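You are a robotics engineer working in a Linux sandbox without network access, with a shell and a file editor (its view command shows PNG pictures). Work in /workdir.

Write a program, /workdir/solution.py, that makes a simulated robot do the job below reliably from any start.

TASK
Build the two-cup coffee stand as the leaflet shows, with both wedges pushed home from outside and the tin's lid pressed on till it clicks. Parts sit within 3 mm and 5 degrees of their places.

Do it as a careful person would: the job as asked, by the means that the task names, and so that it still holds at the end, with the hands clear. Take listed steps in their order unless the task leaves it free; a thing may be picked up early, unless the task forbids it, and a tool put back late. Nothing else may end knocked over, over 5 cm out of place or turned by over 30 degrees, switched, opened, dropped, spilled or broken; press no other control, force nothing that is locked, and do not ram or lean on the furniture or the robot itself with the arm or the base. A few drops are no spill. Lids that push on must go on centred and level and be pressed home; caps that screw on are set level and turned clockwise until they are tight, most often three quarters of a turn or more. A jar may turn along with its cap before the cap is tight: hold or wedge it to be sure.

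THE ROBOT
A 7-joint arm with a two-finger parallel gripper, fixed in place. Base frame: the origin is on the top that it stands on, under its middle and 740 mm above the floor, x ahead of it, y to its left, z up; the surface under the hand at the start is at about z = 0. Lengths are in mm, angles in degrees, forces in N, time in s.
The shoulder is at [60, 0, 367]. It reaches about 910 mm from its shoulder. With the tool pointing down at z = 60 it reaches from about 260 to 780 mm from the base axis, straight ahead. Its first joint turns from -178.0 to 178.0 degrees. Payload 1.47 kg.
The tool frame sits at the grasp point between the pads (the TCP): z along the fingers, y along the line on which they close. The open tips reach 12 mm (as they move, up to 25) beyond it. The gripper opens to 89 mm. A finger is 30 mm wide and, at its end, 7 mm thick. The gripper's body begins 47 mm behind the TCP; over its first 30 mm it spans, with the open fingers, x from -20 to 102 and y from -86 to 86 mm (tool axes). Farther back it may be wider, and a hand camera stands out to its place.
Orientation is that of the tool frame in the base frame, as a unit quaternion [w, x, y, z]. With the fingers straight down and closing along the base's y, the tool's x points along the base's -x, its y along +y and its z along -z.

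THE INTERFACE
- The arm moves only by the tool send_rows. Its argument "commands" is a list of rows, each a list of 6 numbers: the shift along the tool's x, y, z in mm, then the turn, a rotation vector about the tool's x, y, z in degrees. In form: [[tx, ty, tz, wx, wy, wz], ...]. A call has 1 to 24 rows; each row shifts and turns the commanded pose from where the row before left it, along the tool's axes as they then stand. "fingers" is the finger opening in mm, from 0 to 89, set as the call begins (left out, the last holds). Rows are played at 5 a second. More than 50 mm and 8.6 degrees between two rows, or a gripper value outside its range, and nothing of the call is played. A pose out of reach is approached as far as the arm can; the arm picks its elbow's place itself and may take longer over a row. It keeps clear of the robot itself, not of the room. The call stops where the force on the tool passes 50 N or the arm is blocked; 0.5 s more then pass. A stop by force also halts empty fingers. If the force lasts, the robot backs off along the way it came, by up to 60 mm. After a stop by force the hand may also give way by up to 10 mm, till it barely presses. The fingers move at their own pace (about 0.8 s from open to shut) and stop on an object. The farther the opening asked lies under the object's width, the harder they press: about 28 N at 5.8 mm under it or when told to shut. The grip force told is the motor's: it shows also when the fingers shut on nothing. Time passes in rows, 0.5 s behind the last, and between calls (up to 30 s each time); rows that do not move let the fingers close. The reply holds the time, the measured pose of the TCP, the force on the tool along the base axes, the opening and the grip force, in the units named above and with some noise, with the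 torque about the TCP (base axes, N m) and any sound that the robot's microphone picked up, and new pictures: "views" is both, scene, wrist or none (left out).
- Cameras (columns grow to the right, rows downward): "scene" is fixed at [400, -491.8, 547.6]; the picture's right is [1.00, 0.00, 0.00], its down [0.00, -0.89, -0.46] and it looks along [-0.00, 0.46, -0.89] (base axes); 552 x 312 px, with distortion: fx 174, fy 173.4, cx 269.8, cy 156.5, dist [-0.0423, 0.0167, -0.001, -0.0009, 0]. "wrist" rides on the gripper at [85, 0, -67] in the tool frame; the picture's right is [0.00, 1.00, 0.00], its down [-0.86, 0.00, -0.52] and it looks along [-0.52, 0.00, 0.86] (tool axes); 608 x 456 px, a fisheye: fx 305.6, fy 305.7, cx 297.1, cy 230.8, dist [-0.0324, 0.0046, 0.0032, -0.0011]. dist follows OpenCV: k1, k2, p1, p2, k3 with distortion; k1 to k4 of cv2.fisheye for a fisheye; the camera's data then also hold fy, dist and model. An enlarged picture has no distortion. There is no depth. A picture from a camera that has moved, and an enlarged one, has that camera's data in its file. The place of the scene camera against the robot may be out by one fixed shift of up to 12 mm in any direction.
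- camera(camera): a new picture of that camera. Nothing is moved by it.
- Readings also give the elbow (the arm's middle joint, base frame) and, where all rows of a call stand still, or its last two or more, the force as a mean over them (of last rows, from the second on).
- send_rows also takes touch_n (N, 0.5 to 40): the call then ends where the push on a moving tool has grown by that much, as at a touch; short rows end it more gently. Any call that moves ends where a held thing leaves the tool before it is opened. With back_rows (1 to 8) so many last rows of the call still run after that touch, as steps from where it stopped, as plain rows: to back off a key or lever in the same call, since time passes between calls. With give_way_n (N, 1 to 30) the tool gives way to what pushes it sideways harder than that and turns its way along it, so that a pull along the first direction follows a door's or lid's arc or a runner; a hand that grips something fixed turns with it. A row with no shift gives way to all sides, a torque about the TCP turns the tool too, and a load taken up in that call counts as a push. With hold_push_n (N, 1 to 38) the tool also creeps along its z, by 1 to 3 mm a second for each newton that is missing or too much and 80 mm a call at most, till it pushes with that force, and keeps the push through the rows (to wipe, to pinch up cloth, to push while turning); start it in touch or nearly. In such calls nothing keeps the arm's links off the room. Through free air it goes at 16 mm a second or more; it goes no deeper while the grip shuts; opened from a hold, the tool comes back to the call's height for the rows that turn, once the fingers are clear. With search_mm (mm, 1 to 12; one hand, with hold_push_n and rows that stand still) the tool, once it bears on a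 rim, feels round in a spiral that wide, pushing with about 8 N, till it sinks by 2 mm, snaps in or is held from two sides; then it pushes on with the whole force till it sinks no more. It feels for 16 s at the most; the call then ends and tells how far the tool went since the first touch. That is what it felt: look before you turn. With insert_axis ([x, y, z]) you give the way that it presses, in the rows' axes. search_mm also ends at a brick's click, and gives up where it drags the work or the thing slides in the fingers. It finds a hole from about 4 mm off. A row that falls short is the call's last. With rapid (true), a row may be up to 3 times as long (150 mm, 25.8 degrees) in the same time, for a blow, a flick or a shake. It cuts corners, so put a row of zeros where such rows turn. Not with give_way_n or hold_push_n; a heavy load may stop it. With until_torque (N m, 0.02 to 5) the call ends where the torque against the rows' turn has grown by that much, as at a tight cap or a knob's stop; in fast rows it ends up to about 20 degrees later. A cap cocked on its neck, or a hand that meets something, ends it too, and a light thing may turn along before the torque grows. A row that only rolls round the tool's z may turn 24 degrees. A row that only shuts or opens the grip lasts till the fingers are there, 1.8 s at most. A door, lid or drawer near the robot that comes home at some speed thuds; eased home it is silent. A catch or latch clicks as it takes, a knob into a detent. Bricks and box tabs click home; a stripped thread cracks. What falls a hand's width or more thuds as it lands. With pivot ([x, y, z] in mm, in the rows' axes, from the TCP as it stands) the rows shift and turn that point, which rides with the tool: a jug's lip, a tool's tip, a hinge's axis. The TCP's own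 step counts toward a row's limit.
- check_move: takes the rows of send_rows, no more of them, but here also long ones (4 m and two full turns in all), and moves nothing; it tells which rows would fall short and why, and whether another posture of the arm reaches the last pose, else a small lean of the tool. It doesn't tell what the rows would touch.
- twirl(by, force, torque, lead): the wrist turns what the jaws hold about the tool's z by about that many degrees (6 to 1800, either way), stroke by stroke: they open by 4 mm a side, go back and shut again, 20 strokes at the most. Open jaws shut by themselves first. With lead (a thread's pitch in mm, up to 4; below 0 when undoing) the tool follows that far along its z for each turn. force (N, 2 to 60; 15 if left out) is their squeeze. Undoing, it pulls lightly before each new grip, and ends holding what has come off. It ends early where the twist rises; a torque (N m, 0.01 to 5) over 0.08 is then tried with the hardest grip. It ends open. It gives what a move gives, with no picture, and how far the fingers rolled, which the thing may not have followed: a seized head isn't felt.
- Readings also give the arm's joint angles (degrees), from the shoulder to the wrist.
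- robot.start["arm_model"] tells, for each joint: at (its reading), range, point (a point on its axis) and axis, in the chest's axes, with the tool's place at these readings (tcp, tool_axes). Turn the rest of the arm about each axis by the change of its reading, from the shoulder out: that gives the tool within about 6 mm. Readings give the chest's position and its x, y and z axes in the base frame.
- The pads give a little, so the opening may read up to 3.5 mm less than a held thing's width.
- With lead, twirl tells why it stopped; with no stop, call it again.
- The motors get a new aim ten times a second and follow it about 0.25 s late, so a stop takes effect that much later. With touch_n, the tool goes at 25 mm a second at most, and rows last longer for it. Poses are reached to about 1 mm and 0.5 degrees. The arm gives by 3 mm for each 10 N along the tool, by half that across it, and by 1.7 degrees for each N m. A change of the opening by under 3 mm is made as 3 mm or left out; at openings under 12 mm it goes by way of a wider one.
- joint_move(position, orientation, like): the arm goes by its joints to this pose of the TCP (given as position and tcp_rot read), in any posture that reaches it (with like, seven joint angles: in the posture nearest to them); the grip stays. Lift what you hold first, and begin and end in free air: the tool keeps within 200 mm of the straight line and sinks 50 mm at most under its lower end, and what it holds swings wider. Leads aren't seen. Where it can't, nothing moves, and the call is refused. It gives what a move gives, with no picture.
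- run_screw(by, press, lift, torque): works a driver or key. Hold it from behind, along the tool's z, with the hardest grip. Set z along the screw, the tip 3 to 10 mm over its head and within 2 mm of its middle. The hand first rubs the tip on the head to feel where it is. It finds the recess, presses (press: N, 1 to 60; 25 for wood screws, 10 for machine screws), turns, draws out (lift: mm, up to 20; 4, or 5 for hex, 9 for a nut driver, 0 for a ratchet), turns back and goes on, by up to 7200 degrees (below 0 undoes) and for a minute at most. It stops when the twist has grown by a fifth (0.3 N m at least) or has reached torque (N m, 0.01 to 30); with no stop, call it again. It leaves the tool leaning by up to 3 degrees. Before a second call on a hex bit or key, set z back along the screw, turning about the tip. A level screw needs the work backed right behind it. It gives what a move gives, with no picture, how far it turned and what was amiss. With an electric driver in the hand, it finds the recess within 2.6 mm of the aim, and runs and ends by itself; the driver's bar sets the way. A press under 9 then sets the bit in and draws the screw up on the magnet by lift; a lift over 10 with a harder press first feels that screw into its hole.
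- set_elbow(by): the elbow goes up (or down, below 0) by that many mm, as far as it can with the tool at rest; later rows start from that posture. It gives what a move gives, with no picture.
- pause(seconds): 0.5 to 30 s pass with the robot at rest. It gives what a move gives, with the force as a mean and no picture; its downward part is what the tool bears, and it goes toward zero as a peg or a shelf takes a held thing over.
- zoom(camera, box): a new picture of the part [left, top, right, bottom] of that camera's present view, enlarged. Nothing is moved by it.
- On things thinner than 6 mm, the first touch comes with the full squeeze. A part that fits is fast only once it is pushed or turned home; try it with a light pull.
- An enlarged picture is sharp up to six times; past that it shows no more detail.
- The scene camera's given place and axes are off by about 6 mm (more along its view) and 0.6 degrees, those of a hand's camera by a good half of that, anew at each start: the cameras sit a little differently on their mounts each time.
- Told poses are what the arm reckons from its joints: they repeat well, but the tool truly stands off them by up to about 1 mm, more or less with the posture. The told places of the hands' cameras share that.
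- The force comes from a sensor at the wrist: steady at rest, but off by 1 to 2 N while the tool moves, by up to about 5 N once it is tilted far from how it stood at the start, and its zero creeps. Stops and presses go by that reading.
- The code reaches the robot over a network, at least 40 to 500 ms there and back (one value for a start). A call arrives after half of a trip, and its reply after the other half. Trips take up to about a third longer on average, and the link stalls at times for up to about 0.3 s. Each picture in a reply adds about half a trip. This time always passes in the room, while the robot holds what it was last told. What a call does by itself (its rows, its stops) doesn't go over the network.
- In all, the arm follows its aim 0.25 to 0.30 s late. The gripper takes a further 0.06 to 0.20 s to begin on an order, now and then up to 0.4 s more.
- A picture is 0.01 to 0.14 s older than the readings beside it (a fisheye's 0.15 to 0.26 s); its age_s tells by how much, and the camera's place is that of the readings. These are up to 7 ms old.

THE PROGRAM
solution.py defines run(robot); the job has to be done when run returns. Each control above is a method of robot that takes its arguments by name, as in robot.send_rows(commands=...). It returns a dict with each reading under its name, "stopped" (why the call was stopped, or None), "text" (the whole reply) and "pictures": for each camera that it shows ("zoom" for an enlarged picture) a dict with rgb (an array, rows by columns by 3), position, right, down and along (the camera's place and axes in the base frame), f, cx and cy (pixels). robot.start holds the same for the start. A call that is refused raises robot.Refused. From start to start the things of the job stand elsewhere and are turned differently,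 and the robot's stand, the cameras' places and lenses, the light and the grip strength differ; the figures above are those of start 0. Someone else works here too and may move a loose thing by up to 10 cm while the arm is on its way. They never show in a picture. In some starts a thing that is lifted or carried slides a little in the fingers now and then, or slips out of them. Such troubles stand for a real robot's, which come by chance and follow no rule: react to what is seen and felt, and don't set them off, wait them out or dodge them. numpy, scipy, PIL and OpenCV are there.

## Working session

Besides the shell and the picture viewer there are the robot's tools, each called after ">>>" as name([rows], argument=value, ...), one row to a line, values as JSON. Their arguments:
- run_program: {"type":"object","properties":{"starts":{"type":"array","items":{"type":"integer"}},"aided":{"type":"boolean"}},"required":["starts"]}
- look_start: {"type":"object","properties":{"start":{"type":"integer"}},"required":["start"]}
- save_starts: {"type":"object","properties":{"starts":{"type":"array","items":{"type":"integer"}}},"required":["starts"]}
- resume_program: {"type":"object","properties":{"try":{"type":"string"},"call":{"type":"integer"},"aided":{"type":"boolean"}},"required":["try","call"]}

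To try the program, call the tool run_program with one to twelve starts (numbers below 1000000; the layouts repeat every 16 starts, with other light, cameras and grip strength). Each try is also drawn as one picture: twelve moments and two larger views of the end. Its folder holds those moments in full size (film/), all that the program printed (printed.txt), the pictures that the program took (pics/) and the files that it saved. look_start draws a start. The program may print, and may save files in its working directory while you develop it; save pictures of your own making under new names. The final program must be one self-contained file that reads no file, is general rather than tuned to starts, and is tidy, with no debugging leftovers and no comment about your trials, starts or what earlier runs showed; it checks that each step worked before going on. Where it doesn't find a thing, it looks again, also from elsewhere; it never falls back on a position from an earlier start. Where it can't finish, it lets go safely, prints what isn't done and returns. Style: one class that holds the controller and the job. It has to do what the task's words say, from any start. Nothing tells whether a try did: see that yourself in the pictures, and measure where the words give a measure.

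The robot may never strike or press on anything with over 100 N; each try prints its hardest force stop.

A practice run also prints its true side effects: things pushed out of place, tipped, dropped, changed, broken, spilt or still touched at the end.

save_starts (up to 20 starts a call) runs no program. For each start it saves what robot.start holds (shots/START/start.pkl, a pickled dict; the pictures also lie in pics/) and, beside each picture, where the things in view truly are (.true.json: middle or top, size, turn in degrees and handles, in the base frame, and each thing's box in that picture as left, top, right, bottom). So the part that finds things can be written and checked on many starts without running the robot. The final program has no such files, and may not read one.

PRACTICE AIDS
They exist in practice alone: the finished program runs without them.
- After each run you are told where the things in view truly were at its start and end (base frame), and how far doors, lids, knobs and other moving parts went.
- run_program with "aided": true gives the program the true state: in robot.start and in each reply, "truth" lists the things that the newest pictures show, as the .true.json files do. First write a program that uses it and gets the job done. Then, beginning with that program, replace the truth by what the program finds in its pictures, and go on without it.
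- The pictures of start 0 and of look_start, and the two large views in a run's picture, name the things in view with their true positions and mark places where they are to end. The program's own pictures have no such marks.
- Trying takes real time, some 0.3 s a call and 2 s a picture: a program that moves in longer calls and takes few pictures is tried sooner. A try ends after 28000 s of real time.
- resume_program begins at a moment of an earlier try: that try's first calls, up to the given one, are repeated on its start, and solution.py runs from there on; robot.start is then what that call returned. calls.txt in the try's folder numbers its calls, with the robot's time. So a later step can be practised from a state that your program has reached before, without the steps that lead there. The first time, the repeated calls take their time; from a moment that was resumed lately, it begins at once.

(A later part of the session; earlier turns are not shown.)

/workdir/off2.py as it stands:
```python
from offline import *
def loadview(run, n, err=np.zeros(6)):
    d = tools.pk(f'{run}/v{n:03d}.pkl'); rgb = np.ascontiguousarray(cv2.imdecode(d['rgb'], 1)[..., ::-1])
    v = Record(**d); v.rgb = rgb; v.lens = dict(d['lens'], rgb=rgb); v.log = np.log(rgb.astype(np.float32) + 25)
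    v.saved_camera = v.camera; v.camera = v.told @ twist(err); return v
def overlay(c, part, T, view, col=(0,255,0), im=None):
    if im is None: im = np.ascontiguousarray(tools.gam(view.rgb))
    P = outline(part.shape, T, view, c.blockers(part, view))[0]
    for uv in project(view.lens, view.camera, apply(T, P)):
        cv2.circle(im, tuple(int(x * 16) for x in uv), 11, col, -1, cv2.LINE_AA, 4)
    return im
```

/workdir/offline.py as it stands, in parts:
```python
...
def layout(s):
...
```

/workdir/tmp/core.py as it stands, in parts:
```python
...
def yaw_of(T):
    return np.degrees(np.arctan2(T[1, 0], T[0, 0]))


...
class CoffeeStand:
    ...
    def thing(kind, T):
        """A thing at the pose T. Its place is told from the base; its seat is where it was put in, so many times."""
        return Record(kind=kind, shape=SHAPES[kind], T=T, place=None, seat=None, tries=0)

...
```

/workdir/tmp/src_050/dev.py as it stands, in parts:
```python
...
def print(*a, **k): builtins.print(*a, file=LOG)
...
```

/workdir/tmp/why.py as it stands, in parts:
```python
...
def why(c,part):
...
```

```bash
cd /workdir && cat tmp/why.py && cat tmp/sec.sh && source tmp/sec.sh && sec 51 52 2 60 200
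```

```text
import sys; sys.path.insert(0,'/workdir')
from off2 import *
from collections import Counter
def state(run,n,kind,p):
    v=loadview(run,n); c=layout(5 if v.things[0][1][1,3]>-200 else 0)
    c.things=[c.thing(k,T) for k,T,_ in v.things]; c.base=c.things[0]
    for t,(k,T,pl) in zip(c.things,v.things): t.place=pl
    part=max([t for t in c.things if t.kind==kind and t.place is not None],key=lambda t:norm((t.T-c.base.T@t.place)[:3,3])); part.T=pose(*p); return c,part
def why(c,part):
    R=Counter()
    for g in grips_for(part.kind,part.T):
        T=part.T@g.T; p=PINCHES[part.kind][g.number]; key=(tuple(p.frame[:3,3]),p.width)
        if not fits_round(part.kind,g): r='self'
        elif lowest(hand_shape(g.width),T)<1: r='floor'
        else:
            gaps=[(gap(hand_shape(g.opening),T,o.shape,o.T,25),o.kind) for o in c.surroundings+c.others(part)]; m=min(gaps)
            r=m[1] if m[0]<1 else 'reach' if c.posture(T) is None or c.posture(T@pose(z=-25)) is None else 'way' if c.grip_room(g,T,c.others(part))<1 else 'OK'
        R[(key,r)]+=1
    for k in sorted(R): print(np.array(k[0][0]),k[0][1],k[1],R[k])
if __name__=='__main__':
    c,part=state(sys.argv[1],int(sys.argv[2]),sys.argv[3],eval(sys.argv[4])); print('low',lowest(part.shape,part.T)); why(c,part)
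sec () 
{ 
    awk -v a="== $3 " -v b="== $(($3+1)) " 'index($0,a)==1{p=1} index($0,b)==1{p=0} p' runs/0$1_start$2/log.txt | sed 's/stopped in row \([0-9]*\): the force on the tool changed by as much as was asked; th\?/TOUCH\1/; s/ q\[[^]]*\]//; s/ | t: .*//; s/  */ /g; s/send_ //' | grep -v "^Trying again" | cut -c1-${5:-170} | head -${4:-30}
}
== 2 clear: call 136 t 211.9 cpu 52
 grip wedge #78 lean 0 yaw -162 spin None room 6.0
 v40 wedge ok 0.99 at [ 185.8 -191.7 0. 107.8 -0. 0. ] d [-4.4 0.5 0. 0. -0. -0.4] TRUE[ 0.3 -0.1 0.1] y0 t0/0
 v41 wedge MISS 0.00 at [ 185.8 -191.7 0. 107.8 -0. 0. ] d [ 0. 0. 0. -0. 0. -0.] TRUE[-51.7 8.9 0.1] y179 t0/0
FIND AGAIN wedge [ 185.82 -191.66 0. 107.75 -0. 0. ] near [ 182.71 -181.94 11.9 ]
 REFUSED joint_move it found no way there; nothing moved [ 214. -191. 285.] [-51. -46. -0. 161. -0. 65. -35.]
 REFUSED joint_move it found no way there; nothing moved [ 179. -214. 285.] [-61. -46. -0. 161. -0. 65. 35.]
 make_out v[42, 43] wedge at [ 183. -182. 12.] 1 -> 0.00 [ 185.8 -191.7 0. 107.8 -0. 0. ] TRUE[-51.7 8.9 0.1] y179 t0/0 cpu 1
 REFUSED joint_move it found no way there; nothing moved [ 218. -166. 285.] [-46. -50. -0. 163. -0. 67. -32.]
 REFUSED joint_move it found no way there; nothing moved [ 238. -148. 285.] [-40. -50. -0. 163. -0. 67. -85.]
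 make_out v[45, 46] wedge at [ 135. -104. 6.] 308 -> 0.91 [ 130.8 -115.8 0.1 98.6 -0.5 0.2] TRUE[ 0.7 -0.2 -0.1] y0 t0/1 cpu 8
FOUND [ 130.77 -115.8 0.07 98.63 -0.48 0.23]
 v47 lid ok 0.89 at [ 151.5 -286.5 0. 2. 0. 0. ] d [-0.4 -0.1 0. 0. 0. -0.1]
 v48 wedge ok 0.90 at [ 128.1 -162.5 0. -72.8 0. -0. ] d [-0.8 0.9 0. -0. 0. 0.1] TRUE[-0.1 -0.8 0.1] y0 t0/0
TROUBLE 172 258.8 the hand has no room to take the wedge
 v49 base ok 0.79 at [ 315.7 -250.4 27.8 -0. -0. 0. ] d [ 0.9 0.5 0. 0. 0. -0.1]
FIND AGAIN wedge [ 130.77 -115.8 0.07 98.63 -0.48 0.23] near [ 152. -226.12 256.6 ]
 REFUSED joint_move it found no way there; nothing moved [ 218. -166. 285.] [-46. -50. -0. 163. -0. 67. -32.]
 REFUSED joint_move it found no way there; nothing moved [ 238. -148. 285.] [-40. -50. -0. 163. -0. 67. -85.]
 make_out v[51, 52] wedge at [ 135. -104. 6.] 308 -> 0.90 [ 130.9 -115.8 -0.2 98.7 -0.4 0.2] TRUE[ 0.6 -0.2 0.2] y0 t0/0 cpu 8
FOUND [ 130.94 -115.76 -0.19 98.72 -0.43 0.19]
TROUBLE 186 275.8 the hand has no room to take the wedge
 v53 base ok 0.87 at [ 315. -250. 27.8 0.1 -0. 0. ] d [0.3 0.9 0. 0. 0. 0. ]
FIND AGAIN wedge [ 130.94 -115.76 -0.19 98.72 -0.43 0.19] near [ 239.17 -147.58 255.4 ]
 REFUSED joint_move it found no way there; nothing moved [ 217. -165. 285.] [-47. -51. -0. 164. -0. 67. -32.]
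 REFUSED joint_move it found no way there; nothing moved [ 237. -146. 285.] [-40. -50. -0. 163. -0. 67. -85.]
 make_out v[55, 56] wedge at [ 134. -102. 6.] 308 -> 0.91 [ 130.6 -115.5 -0.6 98.7 -0.5 0.2] TRUE[ 0.9 -0.5 0.6] y0 t0/1 cpu 8
FOUND [ 130.6 -115.46 -0.56 98.72 -0.54 0.16]
TROUBLE 200 299.4 the hand has no room to take the wedge
 v57 base ok 0.85 at [ 314.7 -250.3 27.8 0. -0. 0. ] d [-0. 0.6 0. 0. 0. -0. ]
FIND AGAIN wedge [ 130.6 -115.46 -0.56 98.72 -0.54 0.16] near [ 237.71 -147.35 255.1 ]
 REFUSED joint_move it found no way there; nothing moved [ 219. -163. 285.] [-46. -51. -0. 164. -0. 67. -32.]
 REFUSED joint_move it found no way there; nothing moved [ 239. -144. 285.] [-39. -50. -0. 163. -0. 67. -85.]
 make_out v[59, 60] wedge at [ 135. -101. 6.] 308 -> 0.91 [ 130.7 -115.7 -0.5 98.7 -0.5 0.2] TRUE[ 0.8 -0.3 0.5] y0 t0/1 cpu 8
FOUND [ 130.67 -115.68 -0.52 98.69 -0.55 0.21]
TROUBLE 214 323.7 the hand has no room to take the wedge
 v61 base ok 0.77 at [ 315.4 -250.6 27.8 0.1 -0. 0. ] d [0.6 0.2 0. 0. 0. 0.1]
FIND AGAIN wedge [ 130.67 -115.68 -0.52 98.69 -0.55 0.21] near [ 239.56 -144.08 255. ]
 REFUSED joint_move it found no way there; nothing moved [ 217. -165. 285.] [-47. -51. -0. 164. -0. 67. -32.]
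 REFUSED joint_move it found no way there; nothing moved [ 237. -146. 285.] [-40. -50. -0. 163. -0. 67. -85.]
 make_out v[63, 64] wedge at [ 134. -102. 6.] 308 -> 0.87 [ 130.5 -115.6 -0.1 98.7 -0. -0. ] TRUE[ 1. -0.4 0.2] y0 t0/0 cpu 9
FOUND [ 130.51 -115.65 -0.11 98.65 -0. -0.02]
TROUBLE 228 347.1 the hand has no room to take the wedge
 v65 base ok 0.77 at [ 315.1 -250.5 27.8 0.1 -0. 0. ] d [0.4 0.3 0. 0. 0. 0.1]
FIND AGAIN wedge [ 130.51 -115.65 -0.11 98.65 -0. -0.02] near [ 237.85 -146.41 255.5 ]
 REFUSED joint_move it found no way there; nothing moved [ 217. -165. 285.] [-47. -51. -0. 164. -0. 67. -32.]
 REFUSED joint_move it found no way there; nothing moved [ 237. -146. 285.] [-40. -50. -0. 163. -0. 67. -85.]
 make_out v[67, 68] wedge at [ 134. -102. 6.] 308 -> 0.90 [ 130.8 -115.6 -0.2 98.7 -0.4 0.2] TRUE[ 0.6 -0.4 0.2] y0 t0/0 cpu 8
FOUND [ 130.84 -115.57 -0.18 98.72 -0.43 0.22]
Traceback (most recent call last):
 File "solution.py", line 2055, in run
 try: d.build()
 ~~~~~~~^^
 File "solution.py", line 2031, in build
 if kind == "clear": self.clear_wedges()
 ~~~~~~~~~~~~~~~~~^^
 File "solution.py", line 1824, in clear_wedges
 self.persist(wedge, self.clear_away)
 ~~~~~~~~~~~~^^^^^^^^^^^^^^^^^^^^^^^^
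 File "solution.py", line 1750, in persist
```

```bash
cd /workdir && source tmp/sec.sh && sec 51 48 12 130 190
```

```text
== 12 wedge: call 781 t 1284.2 cpu 150
 grip wedge #0 lean 0 yaw -131 spin 0 room 12.3
 v142 wedge ok 0.99 at [ 313.3 -488.4 -0. 48.5 0. -0. ] d [-0.3 -0.3 -0. -0. 0. -0.4] TRUE[-1.1 -0.3 0.1] y1 t0/0
 v143 wedge ok 0.95 at [ 313.2 -488.5 0. 48.5 0. -0. ] d [-0.2 0. 0. -0. 0. 0. ] TRUE[-1. -0.2 0.1] y1 t0/0
TEST DROP wedge 0.43 [ 320.92 -325.87 266.9 48.5 0. -0. ]
 #795 t1309.5 {'fingers': 25.9} p[314.6, -331.3, 295.3] F[-0.2, 0.2, -0.2] w25.9/0.1 {'heard': 'thud, thud'}
TROUBLE 797 1313.0 the wedge slipped out of the fingers
 v144 base ok 1.00 at [ 316.2 -250.3 27.8 0.1 -0. 0. ] d [ 0.6 0.1 -0. -0. 0. 0.7]
FIND AGAIN wedge [ 313.22 -488.49 0. 48.5 0. -0. ] near [ 314.65 -331.28 265.2 ]
 make_out v[146, 147] wedge at [ 554. -141. 6.] 308 -> 0.41 [ 538.2 -112.5 7. -88.5 3.3 -90.5] TRUE[-431.4 -437.6 5.7] y156 t0/90 cpu 27
 make_out v[148] wedge at [691. -34. 6.] 308 -> 0.00 [ 313.2 -488.5 0. 48.5 0. -0. ] TRUE[-201. -79.2 0.1] y19 t0/0 cpu 0
 make_out v[150, 151] wedge at [ 356. -344. 209.] 308 -> 0.33 [ 364.1 -380.3 229.3 131.5 59.3 40.4] TRUE[-242.2 -194.5 -213.1] y-65 t0/67 cpu 22
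 make_out v[152, 153] wedge at [ 432. -575. 116.] 308 -> 0.35 [ 442.5 -555.7 125.8 -37.5 -89.5 -140.5] TRUE[-335.4 -4.6 -123.9] y104 t0/90 cpu 21
 make_out v[154, 155] wedge at [398. -29. 28.] 308 -> 0.28 [ 380.8 -44.5 43.9 -3.6 24.1 -150.8] TRUE[-267.3 -521. -18.3] y71 t0/143 cpu 22
 make_out v[156, 157] wedge at [ 434. -649. 116.] 308 -> 0.37 [ 419.4 -630.3 136.8 -179.1 -9.2 170.5] TRUE[-257.5 -113.4 -120.8] y100 t90/167 cpu 20
 make_out v[158, 159] wedge at [ 315. -331. 209.] 308 -> 0.39 [ 327. -318.3 202.9 178.6 -0.2 -0.2] TRUE[-197.9 -241.9 -202.8] y-112 t0/0 cpu 22
 make_out v[161, 162] wedge at [ 428. -559. 116.] 308 -> 0.18 [ 393.3 -543.3 130.6 -9.4 -38.2 -166.6] TRUE[-289.8 -17. -115.8] y76 t0/140 cpu 21
 make_out v[163, 164] wedge at [ 565. -132. 6.] 308 -> 0.41 [ 536.2 -113.1 7. -87.2 3.3 -90.4] TRUE[-429.5 -437.4 5.7] y154 t0/90 cpu 20
 make_out v[] wedge at [738. 2. 6.] 308 -> 0.00 [ 313.2 -488.5 0. 48.5 0. -0. ] TRUE[-201. -79.2 0.1] y19 t0/0 cpu 0
 make_out v[169, 170] wedge at [ 460. -584. 116.] 308 -> 0.45 [ 388.8 -547.6 142.1 3.5 7.6 -164. ] TRUE[-278.2 -16.2 -117.4] y63 t0/162 cpu 20
 make_out v[171, 172] wedge at [ 559. -139. 6.] 308 -> 0.51 [ 538.1 -110.8 6.9 -88. 3.3 -90.3] TRUE[-431.4 -439.5 5.8] y155 t0/90 cpu 20
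 make_out v[173, 174] wedge at [484. 28. 6.] 308 -> 0.46 [ 450.4 31.4 49.7 92.8 2.1 -161.1] TRUE[-327. -601. -26.1] y-26 t0/161 cpu 18
 make_out v[175, 176] wedge at [ 154. -740. 6.] 308 -> 0.79 [ 137.1 -734.4 7. -78.8 3.3 -90.1] TRUE[-0.7 0.1 -0.4] y0 t90/90 cpu 7
FOUND [ 137.07 -734.39 7.03 -78.8 3.33 -90.1 ]
 grip wedge #(60, -20) lean -20 yaw 60 spin None room 23.7
 v177 wedge ok 0.88 at [ 136.9 -734.4 7. -79.1 3.3 -90.1] d [-0.1 0. -0.1 0. 0.4 0. ] TRUE[-0.5 0.1 -0.4] y0 t90/90
 v178 wedge ok 1.00 at [ 136.8 -734.5 7. -79.2 3.3 -90.1] d [ 0.1 -0. -0.2 0. 0. 0. ] TRUE[-0.4 0.3 -0.4] y0 t90/90
 drag spot [ 46.4 -442.24 7.03 -79.17 3.33 -90.1 ] 0.9
 #903 t1711.8 {'touch_n': 3} p[145.1, -740.7, 43.0] F[0.3, 0.5, 0.6] w2.9/0.0 TOUCH5 
TROUBLE 905 1717.5 the wedge slipped out of the fingers
 #906 t1718.8 {'touch_n': 15} p[121.8, -667.0, 53.6] F[-0.2, 0.4, -0.1] w4.0/0.0 stopped in row 1: the held thing left the tool; the commanded pose is now t 
 v179 base ok 1.00 at [ 316.3 -250.2 27.8 0.1 -0. 0. ] d [ 0.7 0.2 -0. -0. 0. 0.7]
FIND AGAIN wedge [ 136.77 -734.54 7.03 -79.17 3.33 -90.1 ] near [ 117.66 -677.69 14.34]
 make_out v[180, 181] wedge at [ 150. -742. 6.] 1 -> 0.04 [ 129.7 -724.6 7. -79.9 3.3 -90.1] TRUE[-10.2 52.5 -0.4] y2 t90/90 cpu 1
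 make_out v[183, 184] wedge at [ 138. -679. 6.] 308 -> 0.83 [ 119.9 -673. 7.1 -77.9 3.3 -89.5] TRUE[-0.7 0.4 -0.6] y0 t90/90 cpu 7
FOUND [ 119.89 -672.95 7.06 -77.91 3.3 -89.51]
 grip wedge #(90, 0) lean 0 yaw 90 spin None room 5.3
 v185 wedge ok 0.95 at [ 119.3 -673.4 7.1 -77.8 3.3 -89.5] d [ 0.4 -0. -0.6 -0. -0.1 0. ] TRUE[-0.1 0.9 -0.6] y0 t90/90
 v186 wedge ok 1.00 at [ 119.1 -673.2 7.1 -77.9 3.3 -89.5] d [-0.3 0. -0.2 0. 0.1 -0. ] TRUE[ 0.1 0.6 -0.6] y0 t90/90
 drag spot [ 156.22 -542.54 7.06 -77.86 3.3 -89.51] 0.1
 #933 t1767.8 {'touch_n': 3} p[128.7, -676.5, 39.2] F[0.0, 0.1, 0.1] w2.9/0.0 TOUCH3 
TROUBLE 934 1769.6 the wedge slipped out of the fingers
 #935 t1771.0 {'touch_n': 15} p[129.0, -676.8, 53.7] F[-0.2, 0.3, -0.1] w4.0/0.1 stopped in row 1: the held thing left the tool; the commanded pose is now t 
 v187 base ok 1.00 at [ 316.1 -249.8 27.8 0.1 -0. 0. ] d [ 0.4 0.5 -0. -0. 0. 0.7]
FIND AGAIN wedge [ 119.11 -673.18 7.06 -77.86 3.3 -89.51] near [ 129.6 -678.07 8.8 ]
 make_out v[188, 189] wedge at [ 133. -681. 7.] 1 -> 0.92 [ 117.8 -671.4 7.1 -77.8 3.7 -89.3] TRUE[-0.6 -0.2 -0.6] y0 t90/89 cpu 1
FOUND [ 117.81 -671.41 7.13 -77.77 3.67 -89.26]
 grip wedge #(180, 20) lean 20 yaw -180 spin None room 9.5
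 v190 wedge ok 0.98 at [ 118.4 -671.8 7.1 -78.4 3.7 -89.3] d [ 0.5 -0. 0.5 0. 0.6 -0. ] TRUE[-1.1 0.4 -0.6] y0 t90/89
 v191 wedge ok 0.98 at [ 118.4 -672.2 7.1 -78.4 3.7 -89.3] d [ 0.4 -0. -0.1 0. 0.1 -0. ] TRUE[-1.1 0.8 -0.6] y0 t90/89
 drag spot [ 156.3 -562.41 7.13 -78.41 3.67 -89.26] 0.2
 #955 t1803.7 {'touch_n': 3} p[125.4, -675.6, 42.9] F[-0.1, 0.3, 0.5] w4.0/0.1 TOUCH4 
TROUBLE 957 1807.8 the wedge slipped out of the fingers
 #958 t1809.1 {'touch_n': 15} p[134.7, -647.8, 55.1] F[0.1, 0.1, -0.5] w4.0/0.1 stopped in row 1: the held thing left the tool; the commanded pose is now t 
 v192 base ok 0.99 at [ 316.4 -250.2 27.8 0.1 -0. 0. ] d [ 0.7 0.2 -0. -0. 0. 0.7]
FIND AGAIN wedge [ 118.35 -672.17 7.13 -78.41 3.67 -89.26] near [ 124.22 -649.38 14.22]
 make_out v[193, 194] wedge at [ 132. -680. 7.] 1 -> 0.16 [ 119.5 -671.5 7.2 -76.5 3.7 -89.3] TRUE[ 7.5 19.6 -0.7] y0 t90/89 cpu 0
 make_out v[196, 197] wedge at [ 143. -658. 6.] 308 -> 0.80 [ 127.6 -652.9 7.1 -75.6 3.4 -89.7] TRUE[-0.7 0.8 -0.6] y0 t90/90 cpu 7
FOUND [ 127.64 -652.86 7.11 -75.59 3.35 -89.66]
 grip wedge #(60, 0) lean 0 yaw 60 spin None room 4.1
 v198 wedge ok 0.90 at [ 127. -652.8 7.1 -75.7 3.4 -89.7] d [-0.2 0. -0.6 0. 0.2 -0. ] TRUE[-0. 0.7 -0.6] y0 t90/90
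 v199 wedge ok 0.95 at [ 126.8 -652.8 7.1 -76.1 3.4 -89.7] d [-0. 0. -0.2 0. 0.3 -0. ] TRUE[ 0.2 0.8 -0.6] y0 t90/90
 drag spot [ 156. -552.98 7.11 -76.06 3.35 -89.66] 0.1
 #985 t1859.1 {'touch_n': 3} p[137.0, -656.1, 39.2] F[0.1, 0.1, 0.4] w2.9/0.1 TOUCH3 
TROUBLE 986 1860.8 the wedge slipped out of the fingers
 #987 t1862.1 {'touch_n': 15} p[136.7, -655.4, 51.9] F[-0.1, 0.0, -0.2] w4.0/0.0 stopped in row 1: the held thing left the tool; the commanded pose is now t 
 v200 base ok 1.00 at [ 316.2 -250.2 27.8 0.1 -0. 0. ] d [ 0.5 0.2 -0. -0. 0. 0.7]
FIND AGAIN wedge [ 126.82 -652.78 7.11 -76.06 3.35 -89.66] near [ 136.44 -657.09 8.8 ]
 make_out v[201, 202] wedge at [ 141. -660. 7.] 1 -> 0.99 [ 128.9 -652.8 6.9 -75.7 3.3 -89.6] TRUE[-1. 0.7 -0.3] y0 t90/90 cpu 0
FOUND [ 128.9 -652.81 6.85 -75.68 3.34 -89.57]
 grip wedge #(60, 0) lean 0 yaw 60 spin None room 3.1
 v203 wedge ok 0.90 at [ 128.4 -653. 6.9 -75.8 3.3 -89.6] d [ 0. -0. -0.6 0. 0.1 -0. ] TRUE[-0.4 0.9 -0.3] y0 t90/90
 v204 wedge ok 0.94 at [ 128.3 -652.7 6.9 -76. 3.3 -89.6] d [-0.3 0. -0. 0. 0.2 -0. ] TRUE[-0.3 0.7 -0.3] y0 t90/90
 drag spot [ 155.99 -552.99 6.85 -76.03 3.34 -89.57] 0.1
 #1007 t1893.2 {'touch_n': 3} p[138.1, -655.9, 39.2] F[0.2, 0.1, 0.2] w3.6/0.0 TOUCH3 
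GAVE UP wedge the wedge slipped out of the fingers
 #1009 t1896.3 {'touch_n': 15} p[137.8, -654.9, 51.8] F[0.0, 0.5, -0.3] w4.0/0.0 stopped in row 1: the held thing left the tool; the commanded pose is now t 
Traceback (most recent call last):
 File "solution.py", line 2035, in build
 try: self.install(kind, place)
 ~~~~~~~~~~~~^^^^^^^^^^^^^
 File "solution.py", line 1820, in install
 self.persist(part, self.advance)
 ~~~~~~~~~~~~^^^^^^^^^^^^^^^^^^^^
 File "solution.py", line 1750, in persist
 if attempt(part):
 ~~~~~~~^^^^^^
 File "solution.py", line 1785, in advance
 self.fetch(part)
 ~~~~~~~~~~^^^^^^
 File "solution.py", line 1556, in fetch
 self.drag(part, (self.drag_spot(part, grip, origin) - origin)[:3, 3])
 ~~~~~~~~~^^^^^^^^^^^^^^^^^^^^^^^^^^^^^^^^^^^^^^^^^^^^^^^^^^^^^^^^^^^^
 File "solution.py", line 1571, in drag
 self.move(raised(self.aim, -4 if on_top else 3.5))
 ~~~~~~~~~^^^^^^^^^^^^^^^^^^^^^^^^^^^^^^^^^^^^^^^^^
 File "solution.py", line 927, in move
 self.send(rows[first:first + 24], **({"touch_n": touch} if touch else {}))
 ~~~~~~~~~^^^^^^^^^^^^^^^^^^^^^^^^^^^^^^^^^^^^^^^^^^^^^^^^^^^^^^^^^^^^^^^^^
 File "solution.py", line 912, in send
 self.carry_along()
 ~~~~~~~~~~~~~~~~^^
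 File "solution.py", line 921, in carry_along
 raise RuntimeError(f"the {part.kind} slipped out of the fingers")
RuntimeError: the wedge slipped out of the fingers

During handling of the above exception, another exception occurred:

Traceback (most recent call last):
 File "solution.py", line 2055, in run
 try: d.build()
 ~~~~~~~^^
 File "solution.py", line 2039, in build
 self.withdraw()
 ~~~~~~~~~~~~~^^
 File "solution.py", line 1838, in withdraw
 self.go(self.within_reach(raised(self.aim, max(0, 380 + self.hang(self.aim) - self.aim[2, 3]))), touch=15)
 ~~~~~~~^^^^^^^^^^^^^^^^^^^^^^^^^^^^^^^^^^^^^^^^^^^^^^^^^^^^^^^^^^^^^^^^^^^^^^^^^^^^^^^^^^^^^^^^^^^^^^^^^^^
 File "solution.py", line 945, in go
 raise RuntimeError(f"a move ended early: {reason}")
RuntimeError: a move ended early: stopped in row 1: the held thing left the tool; the commanded pose is now the measured one
```

```bash
cd /workdir && cat ed.py && cat mk.sh && cat off2.py | head -60 && cat > tmp/w52.py <<'E'
import sys; sys.path.insert(0,'/workdir'); sys.path.insert(0,'/workdir/tmp')
from why import *
v=loadview('runs/051_start52',52); c=layout(0)
c.things=[c.thing(k,T) for k,T,_ in v.things]; c.base=c.things[0]
for t,(k,T,pl) in zip(c.things,v.things): t.place=pl
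for t in c.things: print(t.kind,t.T[:3,3].round(),round(yaw_of(t.T)))
ws=[t for t in c.things if t.kind=='wedge']
part=max(ws,key=lambda t:t.T[1,3])
why(c,part)
print('without other wedge')
c.things=[t for t in c.things if t.kind!='wedge' or t is part]
why(c,part)
E
python tmp/w52.py; ls runs/051_start52 | head -30
```

```text
def sub(path, old, new, count=1):
    path='/workdir/src/'+path
    s=open(path).read(); assert s.count(old)>=1, (path, old); open(path,'w').write(s.replace(old,new) if count==0 else s.replace(old,new,count))
def cut(path, start, end, new):
    path='/workdir/src/'+path
    s=open(path).read(); i=s.index(start); j=s.index(end,i) if end else len(s); open(path,'w').write(s[:i]+new+s[j:])
A,B,B2,C,D='a_geometry.py','b_vision.py','b2_colour.py','c_class.py','d_job.py'
#!/bin/bash
# usage: mk.sh 'RESUME=None;STOP=99;...' [files]
cd /workdir/src
{ cat a_geometry.py b_vision.py b2_colour.py c_class.py d_job.py; echo; echo "RESUME=None;STOP=99;VERBOSE=0;SAVE=1;LAYOUT=0;WATCH=None;DROPS={};SEED=0;PERTURB={}"; echo "$1"
python - "$1" <<'P'
import sys,pickle,re,numpy as np
RESUME=None; exec(sys.argv[1])
if RESUME:
    S={}
    for run,call in RESUME if isinstance(RESUME,list) else [RESUME]:
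        t=float(re.search(rf'call {call} t ([\d.]+)',open(f'/workdir/runs/{run}/log.txt').read())[1])
        S[t]=((run,call),open(f'/workdir/runs/{run}/state{call}.pkl','rb').read())
    print('STATES =',S)
    w=pickle.load(open('/workdir/shots/0/start.pkl','rb'))['pictures']['wrist']
    print('LENS =',{k:np.array(v).tolist() for k,v in w.items() if k!='rgb'})
P
cat dev.py ${2:-dev_run.py}; } > ../solution.py
python -m py_compile ../solution.py
from offline import *
def loadview(run, n, err=np.zeros(6)):
    d = tools.pk(f'{run}/v{n:03d}.pkl'); rgb = np.ascontiguousarray(cv2.imdecode(d['rgb'], 1)[..., ::-1])
    v = Record(**d); v.rgb = rgb; v.lens = dict(d['lens'], rgb=rgb); v.log = np.log(rgb.astype(np.float32) + 25)
    v.saved_camera = v.camera; v.camera = v.told @ twist(err); return v
def overlay(c, part, T, view, col=(0,255,0), im=None):
    if im is None: im = np.ascontiguousarray(tools.gam(view.rgb))
    P = outline(part.shape, T, view, c.blockers(part, view))[0]
    for uv in project(view.lens, view.camera, apply(T, P)):
        cv2.circle(im, tuple(int(x * 16) for x in uv), 11, col, -1, cv2.LINE_AA, 4)
    return im
base [ 315. -251.   28.] 0
parts rack [375.  96.  12.] 0
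rail [375.  96.  12.] 0
scoop [444. -16.   5.] 0
crest [444.  56.  24.] 0
upright [440. 131.  22.] 0
upright [440. 196.  22.] 0
sock rack [ 459. -585.  110.] 0
sock [ 459. -628.  110.] 0
sock [ 459. -542.  110.] 0
board [240.  97.   0.] 4
lid [ 151. -287.    0.] 2
tin [ 202. -374.    0.] -7
cup [ 190. -592.    0.] 9
cup [ 171. -479.    0.] -20
dish [ 297. -171.   25.] 0
dish [ 297. -262.   25.] 0
collar [ 311. -720.    0.] 2
collar [ 212. -725.    0.] 0
wedge [ 131. -116.    0.] 99
wedge [ 128. -162.    0.] -73
[-17.   0.  18.] 14 lid 1
[-17.   0.  18.] 14 reach 3
[-17.   0.  18.] 14 robot 58
[-17.   0.  18.] 14 way 1
[-17.   0.  18.] 14 wedge 15
[-8.  0. 14.] 14 lid 1
[-8.  0. 14.] 14 reach 2
[-8.  0. 14.] 14 robot 68
[-8.  0. 14.] 14 wedge 7
[-8.  0. 25.] 16 dish 1
[-8.  0. 25.] 16 robot 70
[-8.  0. 25.] 16 self 84
[-8.  0. 25.] 16 wedge 1
[-8.  0. 31.] 16 base 2
[-8.  0. 31.] 16 robot 17
[-8.  0. 31.] 16 self 6
[-8.  0. 31.] 16 wedge 1
[ 1.  0. 18.] 14 lid 1
[ 1.  0. 18.] 14 reach 2
[ 1.  0. 18.] 14 robot 69
[ 1.  0. 18.] 14 wedge 6
[19.  0.  7.] 10 robot 36
[19.  0.  7.] 10 self 42
[28.  0.  7.] 10 robot 72
[28.  0.  7.] 10 self 6
without other wedge
[-17.   0.  18.] 14 OK 2
[-17.   0.  18.] 14 lid 2
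[-17.   0.  18.] 14 reach 11
[-17.   0.  18.] 14 robot 60
[-17.   0.  18.] 14 way 3
[-8.  0. 14.] 14 lid 1
[-8.  0. 14.] 14 reach 8
[-8.  0. 14.] 14 robot 68
[-8.  0. 14.] 14 way 1
[-8.  0. 25.] 16 dish 1
[-8.  0. 25.] 16 robot 71
[-8.  0. 25.] 16 self 84
[-8.  0. 31.] 16 base 2
[-8.  0. 31.] 16 robot 18
[-8.  0. 31.] 16 self 6
[ 1.  0. 18.] 14 lid 1
[ 1.  0. 18.] 14 reach 6
[ 1.  0. 18.] 14 robot 71
[19.  0.  7.] 10 robot 36
[19.  0.  7.] 10 self 42
[28.  0.  7.] 10 robot 72
[28.  0.  7.] 10 self 6
calls.txt
f017full parts rack.jpg
f017full parts rack.pkl
f018full sock rack.jpg
f018full sock rack.pkl
f019board.jpg
f019board.pkl
f020lid.jpg
f020lid.pkl
f021tin.jpg
f021tin.pkl
f022cup.jpg
f022cup.pkl
f023cup.jpg
f023cup.pkl
f024dish.jpg
f024dish.pkl
f025dish.jpg
f025dish.pkl
f026collar.jpg
f026collar.pkl
f027collar.jpg
f027collar.pkl
f028wedge.jpg
f028wedge.pkl
f029wedge.jpg
f029wedge.pkl
f030dish.jpg
f030dish.pkl
f031dish.jpg
```

```bash
cd /workdir && source tmp/sec.sh && sec 51 53 6 70 200
```

```text
== 6 scoop: call 309 t 451.2 cpu 78
 grip scoop #0 lean 0 yaw 90 spin 0 room 24.7
 v68 scoop ok 0.73 at [444.5 83.4 5. -0.9 0. 0. ] d [ 1.2 -2.2 0. -0. 0. -1. ] TRUE[ 0. -0.3 -0.5] y1 t0/0
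 v69 scoop ok 0.76 at [444.6 82.8 5. -0.7 0. 0. ] d [ 0.2 -0.5 -0. 0. 0. 0.3] TRUE[-0.1 0.2 -0.5] y1 t0/0
TEST DROP scoop 0.1 [435.53 45.67 262.89 -0.52 -0.24 0.24]
 #324 t472.7 {'fingers': 28.8} p[438.2, 45.9, 366.2] F[0.1, -0.3, -0.4] w28.9/0.0 {'heard': 'thud'}
TROUBLE 326 476.0 the scoop slipped out of the fingers
 v70 base ok 0.90 at [ 315. -147. 27.8 0. -0. 0. ] d [-0.3 3.2 0. 0. 0. 0. ]
FIND AGAIN scoop [444.64 82.84 5. -0.68 0. 0. ] near [438.2 45.98 336.1 ]
 make_out v[71, 72] scoop at [448. 83. 62.] 1 -> 0.08 [450.1 91.8 4.9 -2.7 -0.4 -1. ] TRUE[-79.2 -46.7 -56.4] y-178 t86/1 cpu 0
 make_out v[74, 75] scoop at [374. 52. 6.] 261 -> 0.78 [430.6 47.9 5.6 125.5 82.5 -53.7] TRUE[ 1. -2.9 -0.6] y54 t86/86 cpu 6
FOUND [430.61 47.92 5.57 125.47 82.46 -53.69]
 grip scoop #(270, 20) lean 20 yaw -90 spin None room 3.9
 v76 scoop ok 0.66 at [431.6 47.5 5.6 125.3 82.5 -53.7] d [-0.1 0.4 -1. 0.2 0. -0. ] TRUE[ 0. -2.7 -0.6] y54 t86/86
 v77 scoop ok 0.62 at [432.6 47.7 5.6 124.9 82.5 -53.7] d [-0.1 -0.2 -1. 0.4 0. -0. ] TRUE[-1. -3.2 -0.6] y54 t86/86
 drag spot [397.58 48.47 5.57 124.93 82.46 -53.69] 3.8
 #355 t526.6 {'touch_n': 3} p[359.6, 45.9, 42.5] F[0.4, -0.5, 0.1] w4.4/0.1 TOUCH4 
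FIND AGAIN scoop [397.28 48.8 5.57 124.93 82.46 -53.69] near [339.7 50.32 6.56]
 make_out v[79, 80] scoop at [345. 52. 6.] 261 -> 0.82 [402.6 50.9 5.8 146.3 84.7 -35.4] TRUE[ 1. -2.3 -0.7] y36 t86/86 cpu 23
FOUND [402.62 50.93 5.84 146.29 84.72 -35.44]
 grip scoop #650 lean 0 yaw -178 spin None room 1.7
 v81 scoop ok 0.94 at [404.2 49.5 5.8 146.2 84.7 -35.4] d [-0.2 1.4 -1.6 0. 0. -0. ] TRUE[-0.6 -0.9 -0.7] y36 t86/86
 v82 scoop ok 0.76 at [404.4 48.8 5.8 146.2 84.7 -35.4] d [-0.1 0.7 -0.2 0. 0. -0. ] TRUE[-0.9 -0.2 -0.7] y36 t86/86
 spot [ 197.58 -398.41 4.79 146.22 84.72 -35.44] 3.9
 v83 held scoop 0.42 0.72 at [ 194.9 -402.8 79.8 168.5 75.7 -13. ] d [ 0.1 -0.6 -0.3 -0. 0.3 9.3] TRUE[-0.3 -0.5 -0.2] y14 t85/76
 #396 t610.0 {'touch_n': 3} p[128.8, -401.2, 31.6] F[0.0, -0.4, 0.8] w10.0/20.8 TOUCH5 
FIND AGAIN scoop [ 197.89 -398.56 4.79 146.22 84.72 -35.44] near [ 140.32 -400.15 5.62]
 make_out v[85, 86] scoop at [ 145. -396. 6.] 261 -> 0.92 [ 197.9 -396. 5.1 123.1 82.9 -58.8] TRUE[-0.3 -2.2 0.6] y59 t86/86 cpu 7
FOUND [ 197.88 -396.04 5.14 123.13 82.89 -58.78]
 grip scoop #893 lean -22 yaw 179 spin 0 room 25.0
 v87 scoop ok 0.96 at [ 198. -397.7 5.1 123.1 82.9 -58.8] d [-0.2 1.6 -0. 0. 0. -0. ] TRUE[-0.4 -0.6 0.6] y59 t86/86
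 v88 scoop ok 0.86 at [ 198.2 -398.1 5.1 123.2 82.9 -58.8] d [-0.1 0.4 -0.3 -0.1 -0. 0. ] TRUE[-0.7 -0.1 0.6] y59 t86/86
 v89 held scoop 0.83 0.83 at [ 354.4 -272.4 72.1 -0.2 0.2 -0. ] d [ 0. -0.1 -0.3 -0. 0. -0. ] TRUE[-2.1 1.4 -0.6] y6 t0/0
 v90 base ok 0.46 at [ 314.7 -147.2 27.8 0. -0. 0. ] d [-0.3 -0.2 -0. -0. -0. 0. ]
 #431 t669.0 {'touch_n': 4} p[333.5, -273.3, 127.2] F[2.0, 0.4, 0.0] w33.5/20.5 TOUCH3 
 #434 t672.1 {'touch_n': 4} p[334.1, -273.7, 127.2] F[2.0, 0.5, 0.2] w33.5/20.9 TOUCH3 
 #437 t675.3 {'touch_n': 4} p[334.1, -273.1, 127.2] F[1.9, 0.3, 0.3] w33.5/21.0 TOUCH3 
 #440 t678.5 {'touch_n': 4} p[333.9, -272.4, 126.9] F[1.7, 0.3, 0.1] w33.1/21.3 TOUCH3 
 #443 t681.7 {'touch_n': 4} p[333.5, -272.6, 126.6] F[1.9, 0.7, 0.1] w33.1/21.4 TOUCH3 
 #446 t684.9 {'touch_n': 4} p[332.9, -272.5, 126.5] F[2.0, 0.6, 0.1] w33.1/20.5 TOUCH4 
 #449 t688.2 {'touch_n': 4} p[332.8, -273.9, 126.1] F[1.9, 0.3, 0.1] w33.1/20.7 TOUCH4 
 #452 t691.4 {'touch_n': 4} p[333.6, -273.8, 125.5] F[1.8, 0.5, -0.2] w32.8/20.7 TOUCH4 
 #455 t694.7 {'touch_n': 4} p[335.0, -273.4, 124.7] F[2.1, 0.5, 0.1] w32.4/20.6 TOUCH4 
 #458 t698.0 {'touch_n': 4} p[334.9, -272.8, 124.0] F[1.7, 0.4, 0.2] w31.6/20.9 TOUCH4 
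 #461 t701.3 {'touch_n': 4} p[334.2, -271.8, 123.4] F[2.1, 0.8, 0.2] w31.6/21.1 TOUCH4 
 #464 t704.5 {'touch_n': 4} p[333.0, -271.3, 123.0] F[1.9, 0.5, 0.0] w31.6/20.9 TOUCH4 
 #467 t707.8 {'touch_n': 4} p[332.9, -271.7, 122.9] F[1.9, 0.2, 0.5] w31.2/20.9 TOUCH3 
 #470 t711.0 {'touch_n': 4} p[332.5, -272.0, 122.4] F[1.8, 0.3, 0.0] w31.2/20.6 TOUCH3 
 before press [-0.75 1.18 13.61 -0.18 0.12 -0.1 ]
 #471 t712.5 {'touch_n': 6} p[332.2, -272.9, 121.7] F[1.7, 0.3, -0.1] w31.2/20.5 TOUCH5 
TROUBLE 471 712.5 the scoop does not go home
 v91 base ok 0.84 at [ 315.7 -147.9 27.8 0.2 -0. 0. ] d [ 1. -0.7 -0. -0. -0. 0.2]
 v92 held scoop 0.08 0.08 at [ 354.7 -272.6 71.9 0. 0.1 -0. ] d [-0. -0. 0. 0. -0. 0.] TRUE[-10.3 10.6 4.6] y18 t14/0
 v93 held scoop 0.09 0.09 at [ 354.3 -273. 71.9 -0. 0.1 -0. ] d [-0.1 -0.1 0. 0. -0. 0. ] TRUE[-10.9 10.9 4.6] y18 t14/0
 v94 base ok 0.52 at [ 314.8 -147.4 27.8 0. -0. 0. ] d [ 0.1 -0.2 0. 0. -0. -0. ]
 #492 t745.6 {'touch_n': 4} p[332.7, -273.2, 120.9] F[1.7, 0.4, 0.1] w31.2/21.3 TOUCH7 
 before press [-0.54 0.29 12.27 -0.01 0.01 -0.07]
 #493 t747.2 {'touch_n': 6} p[333.8, -273.5, 119.9] F[1.8, 0.2, 0.0] w31.2/20.5 TOUCH5 
TROUBLE 493 747.2 the scoop does not go home
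 v95 base ok 0.85 at [ 315. -146.2 27.8 0. -0. 0. ] d [ 0.2 1.2 0. 0. 0. -0. ]
 v96 held scoop 0.08 0.08 at [ 354.3 -273.4 71.9 -0.1 0.1 0. ] d [ 0. 0. -0. 0. -0. -0.] TRUE[-12.9 12.4 5.6] y18 t18/0
 v97 held scoop 0.12 0.12 at [ 354.2 -273.2 71.9 -0.1 0.1 0. ] d [-0. -0.1 -0. -0. 0. 0. ] TRUE[-12.8 12.3 5.6] y18 t18/0
 v98 base ok 0.49 at [ 314.7 -147.6 27.8 0. -0. 0. ] d [-0.1 -0.3 0. 0. -0. -0. ]
 #514 t779.8 {'touch_n': 4} p[334.0, -274.3, 118.7] F[1.7, 0.2, 0.3] w31.2/21.1 TOUCH8 
 before press [ 1.3 -0.67 10.21 -0.07 -0.25 -0.17]
 #515 t781.2 {'touch_n': 6} p[334.1, -274.5, 117.9] F[1.9, 0.3, 0.4] w31.2/20.9 TOUCH4 
TROUBLE 515 781.2 the scoop does not go home
 v99 base ok 0.87 at [ 314.6 -146.7 27.8 -0. -0. 0. ] d [-0.1 0.9 -0. 0. 0. -0. ]
 v100 held scoop 0.09 0.09 at [ 354.5 -273.3 72.4 -0.1 0.1 0.2] d [-0. -0. -0. 0. 0. 0.] TRUE[-13.1 14.5 6.1] y18 t20/0
 v101 held scoop 0.10 0.10 at [ 354.6 -273.5 72.4 -0.1 0.1 0.2] d [-0. -0. -0. 0. -0. -0.] TRUE[-13.2 13.7 6.1] y18 t20/0
```

```bash
cd /workdir && source tmp/sec.sh && sec 51 53 10 40 200
```

```text
== 10 rail: call 805 t 1227.2 cpu 201
 grip rail #0 lean 0 yaw -90 spin 0 room 11.7
 v139 rail ok 0.88 at [375.7 196.6 12. -0.1 0. 0. ] d [ 2.5 -0.9 0. 0. 0. -0.1] TRUE[-0.7 -1.6 -0. ] y0 t0/0
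 v140 rail ok 0.94 at [375.4 196.1 12. -0.1 0. 0. ] d [-0.3 -0.5 -0. -0. -0. -0. ] TRUE[-0.4 -1.1 -0. ] y0 t0/0
TEST DROP rail 0.0 [375.46 196.28 130.8 -0.08 0. 0. ]
TROUBLE 820 1250.1 the rail slipped out of the fingers
 v141 base ok 0.89 at [ 314.6 -147.2 27.8 0. -0. 0. ] d [0.7 0.8 0. 0. 0. 0.1]
FIND AGAIN rail [375.39 196.08 12. -0.08 0. 0. ] near [375.7 226.28 149.4 ]
 make_out v[142, 143] rail at [375. 196. 36.] 1 -> 0.34 [371.8 194.7 12.5 0. 0.6 0.5] TRUE[-33. 8.5 -12.5] y-2 t105/1 cpu 1
 make_out v[145, 146] rail at [332. 206. 4.] 1152 -> 0.54 [ 356.9 204. 33.6 0.4 64.7 -177.7] TRUE[ 3.8 -1.9 0.7] y-2 t105/115 cpu 61
 make_out v[148, 149] rail at [342. 221. 4.] 1152 -> 0.54 [356.4 204.1 36.3 179.4 -54. 178.8] TRUE[ 2. -1.8 1.8] y179 t105/126 cpu 61
 make_out v[150, 151] rail at [376. 226. 26.] 1152 -> 0.75 [ 360.2 203.6 29.4 -177.7 -74.9 175.9] TRUE[ 1.9 -1.4 0.8] y176 t105/105 cpu 62
FOUND [ 360.23 203.61 29.44 -177.71 -74.85 175.85]
 grip rail #(165, 0) lean 0 yaw 165 spin None room 11.3
 v152 rail ok 0.75 at [ 361.5 202.2 29.4 -177.9 -74.9 175.9] d [-0.3 -1.4 -1.3 -0.2 -0. 0. ] TRUE[ 0.6 -0.1 0.8] y176 t105/105
 v153 rail ok 0.65 at [ 362.5 201.6 29.4 -178. -74.9 175.9] d [-0.3 -0.5 -1. -0.1 -0. 0. ] TRUE[-0.4 0.5 0.8] y176 t105/105
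TROUBLE 877 1412.1 there is no free spot for the rail
 v154 base ok 0.87 at [ 315.1 -147.1 27.8 0. -0. 0. ] d [ 1.2 0.9 -0. 0. 0. 0.1]
TROUBLE 882 1421.5 there is no free spot for the rail
 v155 base ok 0.88 at [ 315.1 -147.2 27.8 0. -0. 0. ] d [-0. -0.1 0. 0. 0. -0. ]
TROUBLE 886 1428.8 there is no free spot for the rail
 v156 base ok 0.88 at [ 314.8 -147. 27.8 0. -0. 0. ] d [-0.3 0.1 -0. 0. 0. -0. ]
TROUBLE 890 1436.2 there is no free spot for the rail
 v157 base ok 0.88 at [ 315. -147.1 27.8 0. -0. 0. ] d [-0.2 0. -0. 0. 0. -0. ]
GAVE UP rail there is no free spot for the rail
```

```bash
cd /workdir && cp -r src tmp/src_051 && grep -h " held " runs/04[0-9]_start*/log.txt runs/05*_start*/log.txt runs/03[5-9]_start*/log.txt 2>/dev/null | awk '$2=="held"{k=$3; s=$5; n[k]++; if(s<0.6){l[k]=l[k]" "s}} END{for(k in n) print k,n[k],l[k]}'; source tmp/sec.sh; sec 51 53 6 200 160 | tail -32; cat tmp/cases.py
```

```text
wedge 109 
tin 33  0.56
dish 60 
board 18  0.51
crest 10 
lid 29  0.55
rail 26  0.51 0.56
upright 55  0.59
sock 34  0.53 0.56 0.13
cup 62 
collar 51 
scoop 67  0.08 0.09 0.08 0.12 0.09 0.10 0.09 0.07
 v92 held scoop 0.08 0.08 at [ 354.7 -272.6 71.9 0. 0.1 -0. ] d [-0. -0. 0. 0. -0. 0.] TRUE[-10.3 10.6 4.6] y18 t14/0
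 v93 held scoop 0.09 0.09 at [ 354.3 -273. 71.9 -0. 0.1 -0. ] d [-0.1 -0.1 0. 0. -0. 0. ] TRUE[-10.9 10.9 4.6] y18 t14/0
 v94 base ok 0.52 at [ 314.8 -147.4 27.8 0. -0. 0. ] d [ 0.1 -0.2 0. 0. -0. -0. ]
 #492 t745.6 {'touch_n': 4} p[332.7, -273.2, 120.9] F[1.7, 0.4, 0.1] w31.2/21.3 TOUCH7 
 before press [-0.54 0.29 12.27 -0.01 0.01 -0.07]
 #493 t747.2 {'touch_n': 6} p[333.8, -273.5, 119.9] F[1.8, 0.2, 0.0] w31.2/20.5 TOUCH5 
TROUBLE 493 747.2 the scoop does not go home
 v95 base ok 0.85 at [ 315. -146.2 27.8 0. -0. 0. ] d [ 0.2 1.2 0. 0. 0. -0. ]
 v96 held scoop 0.08 0.08 at [ 354.3 -273.4 71.9 -0.1 0.1 0. ] d [ 0. 0. -0. 0. -0. -0.] TRUE[-12.9 12.4 5.6] y18 t18/0
 v97 held scoop 0.12 0.12 at [ 354.2 -273.2 71.9 -0.1 0.1 0. ] d [-0. -0.1 -0. -0. 0. 0. ] TRUE[-12.8 12.3 5.6] y18 t18/0
 v98 base ok 0.49 at [ 314.7 -147.6 27.8 0. -0. 0. ] d [-0.1 -0.3 0. 0. -0. -0. ]
 #514 t779.8 {'touch_n': 4} p[334.0, -274.3, 118.7] F[1.7, 0.2, 0.3] w31.2/21.1 TOUCH8 
 before press [ 1.3 -0.67 10.21 -0.07 -0.25 -0.17]
 #515 t781.2 {'touch_n': 6} p[334.1, -274.5, 117.9] F[1.9, 0.3, 0.4] w31.2/20.9 TOUCH4 
TROUBLE 515 781.2 the scoop does not go home
 v99 base ok 0.87 at [ 314.6 -146.7 27.8 -0. -0. 0. ] d [-0.1 0.9 -0. 0. 0. -0. ]
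 v100 held scoop 0.09 0.09 at [ 354.5 -273.3 72.4 -0.1 0.1 0.2] d [-0. -0. -0. 0. 0. 0.] TRUE[-13.1 14.5 6.1] y18 t20/0
 v101 held scoop 0.10 0.10 at [ 354.6 -273.5 72.4 -0.1 0.1 0.2] d [-0. -0. -0. 0. -0. -0.] TRUE[-13.2 13.7 6.1] y18 t20/0
 v102 base ok 0.50 at [ 314.4 -147.5 27.8 0. -0. 0. ] d [-0.3 0.2 -0. 0. -0. 0. ]
 #536 t814.2 {'touch_n': 4} p[334.0, -274.4, 117.8] F[1.9, 0.2, -0.2] w30.4/21.1 TOUCH9 
 before press [ 0.98 -0.51 9.22 -0.05 0.1 0.09]
 #537 t815.7 {'touch_n': 6} p[333.7, -274.2, 115.8] F[1.5, 0.2, -0.1] w30.4/21.3 TOUCH5 
TROUBLE 537 815.7 the scoop does not go home
 v103 base ok 0.84 at [ 314.8 -146.5 27.8 -0.1 -0. 0. ] d [ 0.4 1. -0. 0. 0. -0.1]
 v104 held scoop 0.09 0.09 at [ 354.1 -273.5 72.2 -0. 0.3 -0. ] d [-0.1 -0.1 0. 0. 0. 0. ] TRUE[-14.9 15.5 7.3] y17 t23/0
 v105 held scoop 0.07 0.07 at [ 354.1 -273.5 72. -0. 0.3 -0. ] d [-0. -0. -0. 0. -0. 0.] TRUE[-14. 15.5 7.5] y17 t23/0
 v106 base ok 0.45 at [ 314.3 -147.5 27.8 0. -0. 0. ] d [-0. -0.1 0. 0. -0. -0. ]
 #558 t848.2 {'touch_n': 4} p[333.7, -273.9, 115.4] F[1.8, 0.4, 0.3] w30.4/20.9 TOUCH10 
 before press [ 0.84 0.2 6.96 0.11 -0. 0.13]
 #559 t849.7 {'touch_n': 6} p[334.2, -274.1, 114.9] F[1.4, 0.0, -0.2] w30.4/20.7 TOUCH4 
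GAVE UP scoop the scoop does not go home
 #564 t862.0 {'touch_n': 3} p[101.4, -403.2, 32.0] F[0.0, -0.8, 0.6] w30.4/20.5 TOUCH7 
import sys,re; sys.path.insert(0,'/workdir'); sys.path.insert(0,'/workdir/tmp')
from why import *
from up1 import show
def cases(pattern='no room|no free spot'):
    out=[]
    for f in sorted(glob.glob('runs/0[3-9]*/log.txt')):
        view=None; found=None; seen=set()
        for l in open(f):
            m=re.search(r' make_out v\[(\d+), (\d+)\] (\w+) .*-> ([\d.]+)',l)
            if m: view=int(m[2]); score=float(m[4])
            m=re.match(r'FOUND \[(.*)\]',l)
            if m: found=[float(x) for x in m[1].split()]
            m=re.match(rf'TROUBLE.*(?:{pattern}).* the (\w+) \|',l)
            if m and found and view and m[1] not in seen and os.path.exists(f[:-7]+f'v{view:03d}.pkl'):
                seen.add(m[1]); out.append((f[:-8],view,m[1],found))
    return out
if __name__=='__main__':
    for run,n,kind,p in cases():
        print(run[5:],n,kind,end='')
        try: c,part=state(run,n,kind,p); show(c,part)
        except Exception as e: print(' ERR',repr(e))
```

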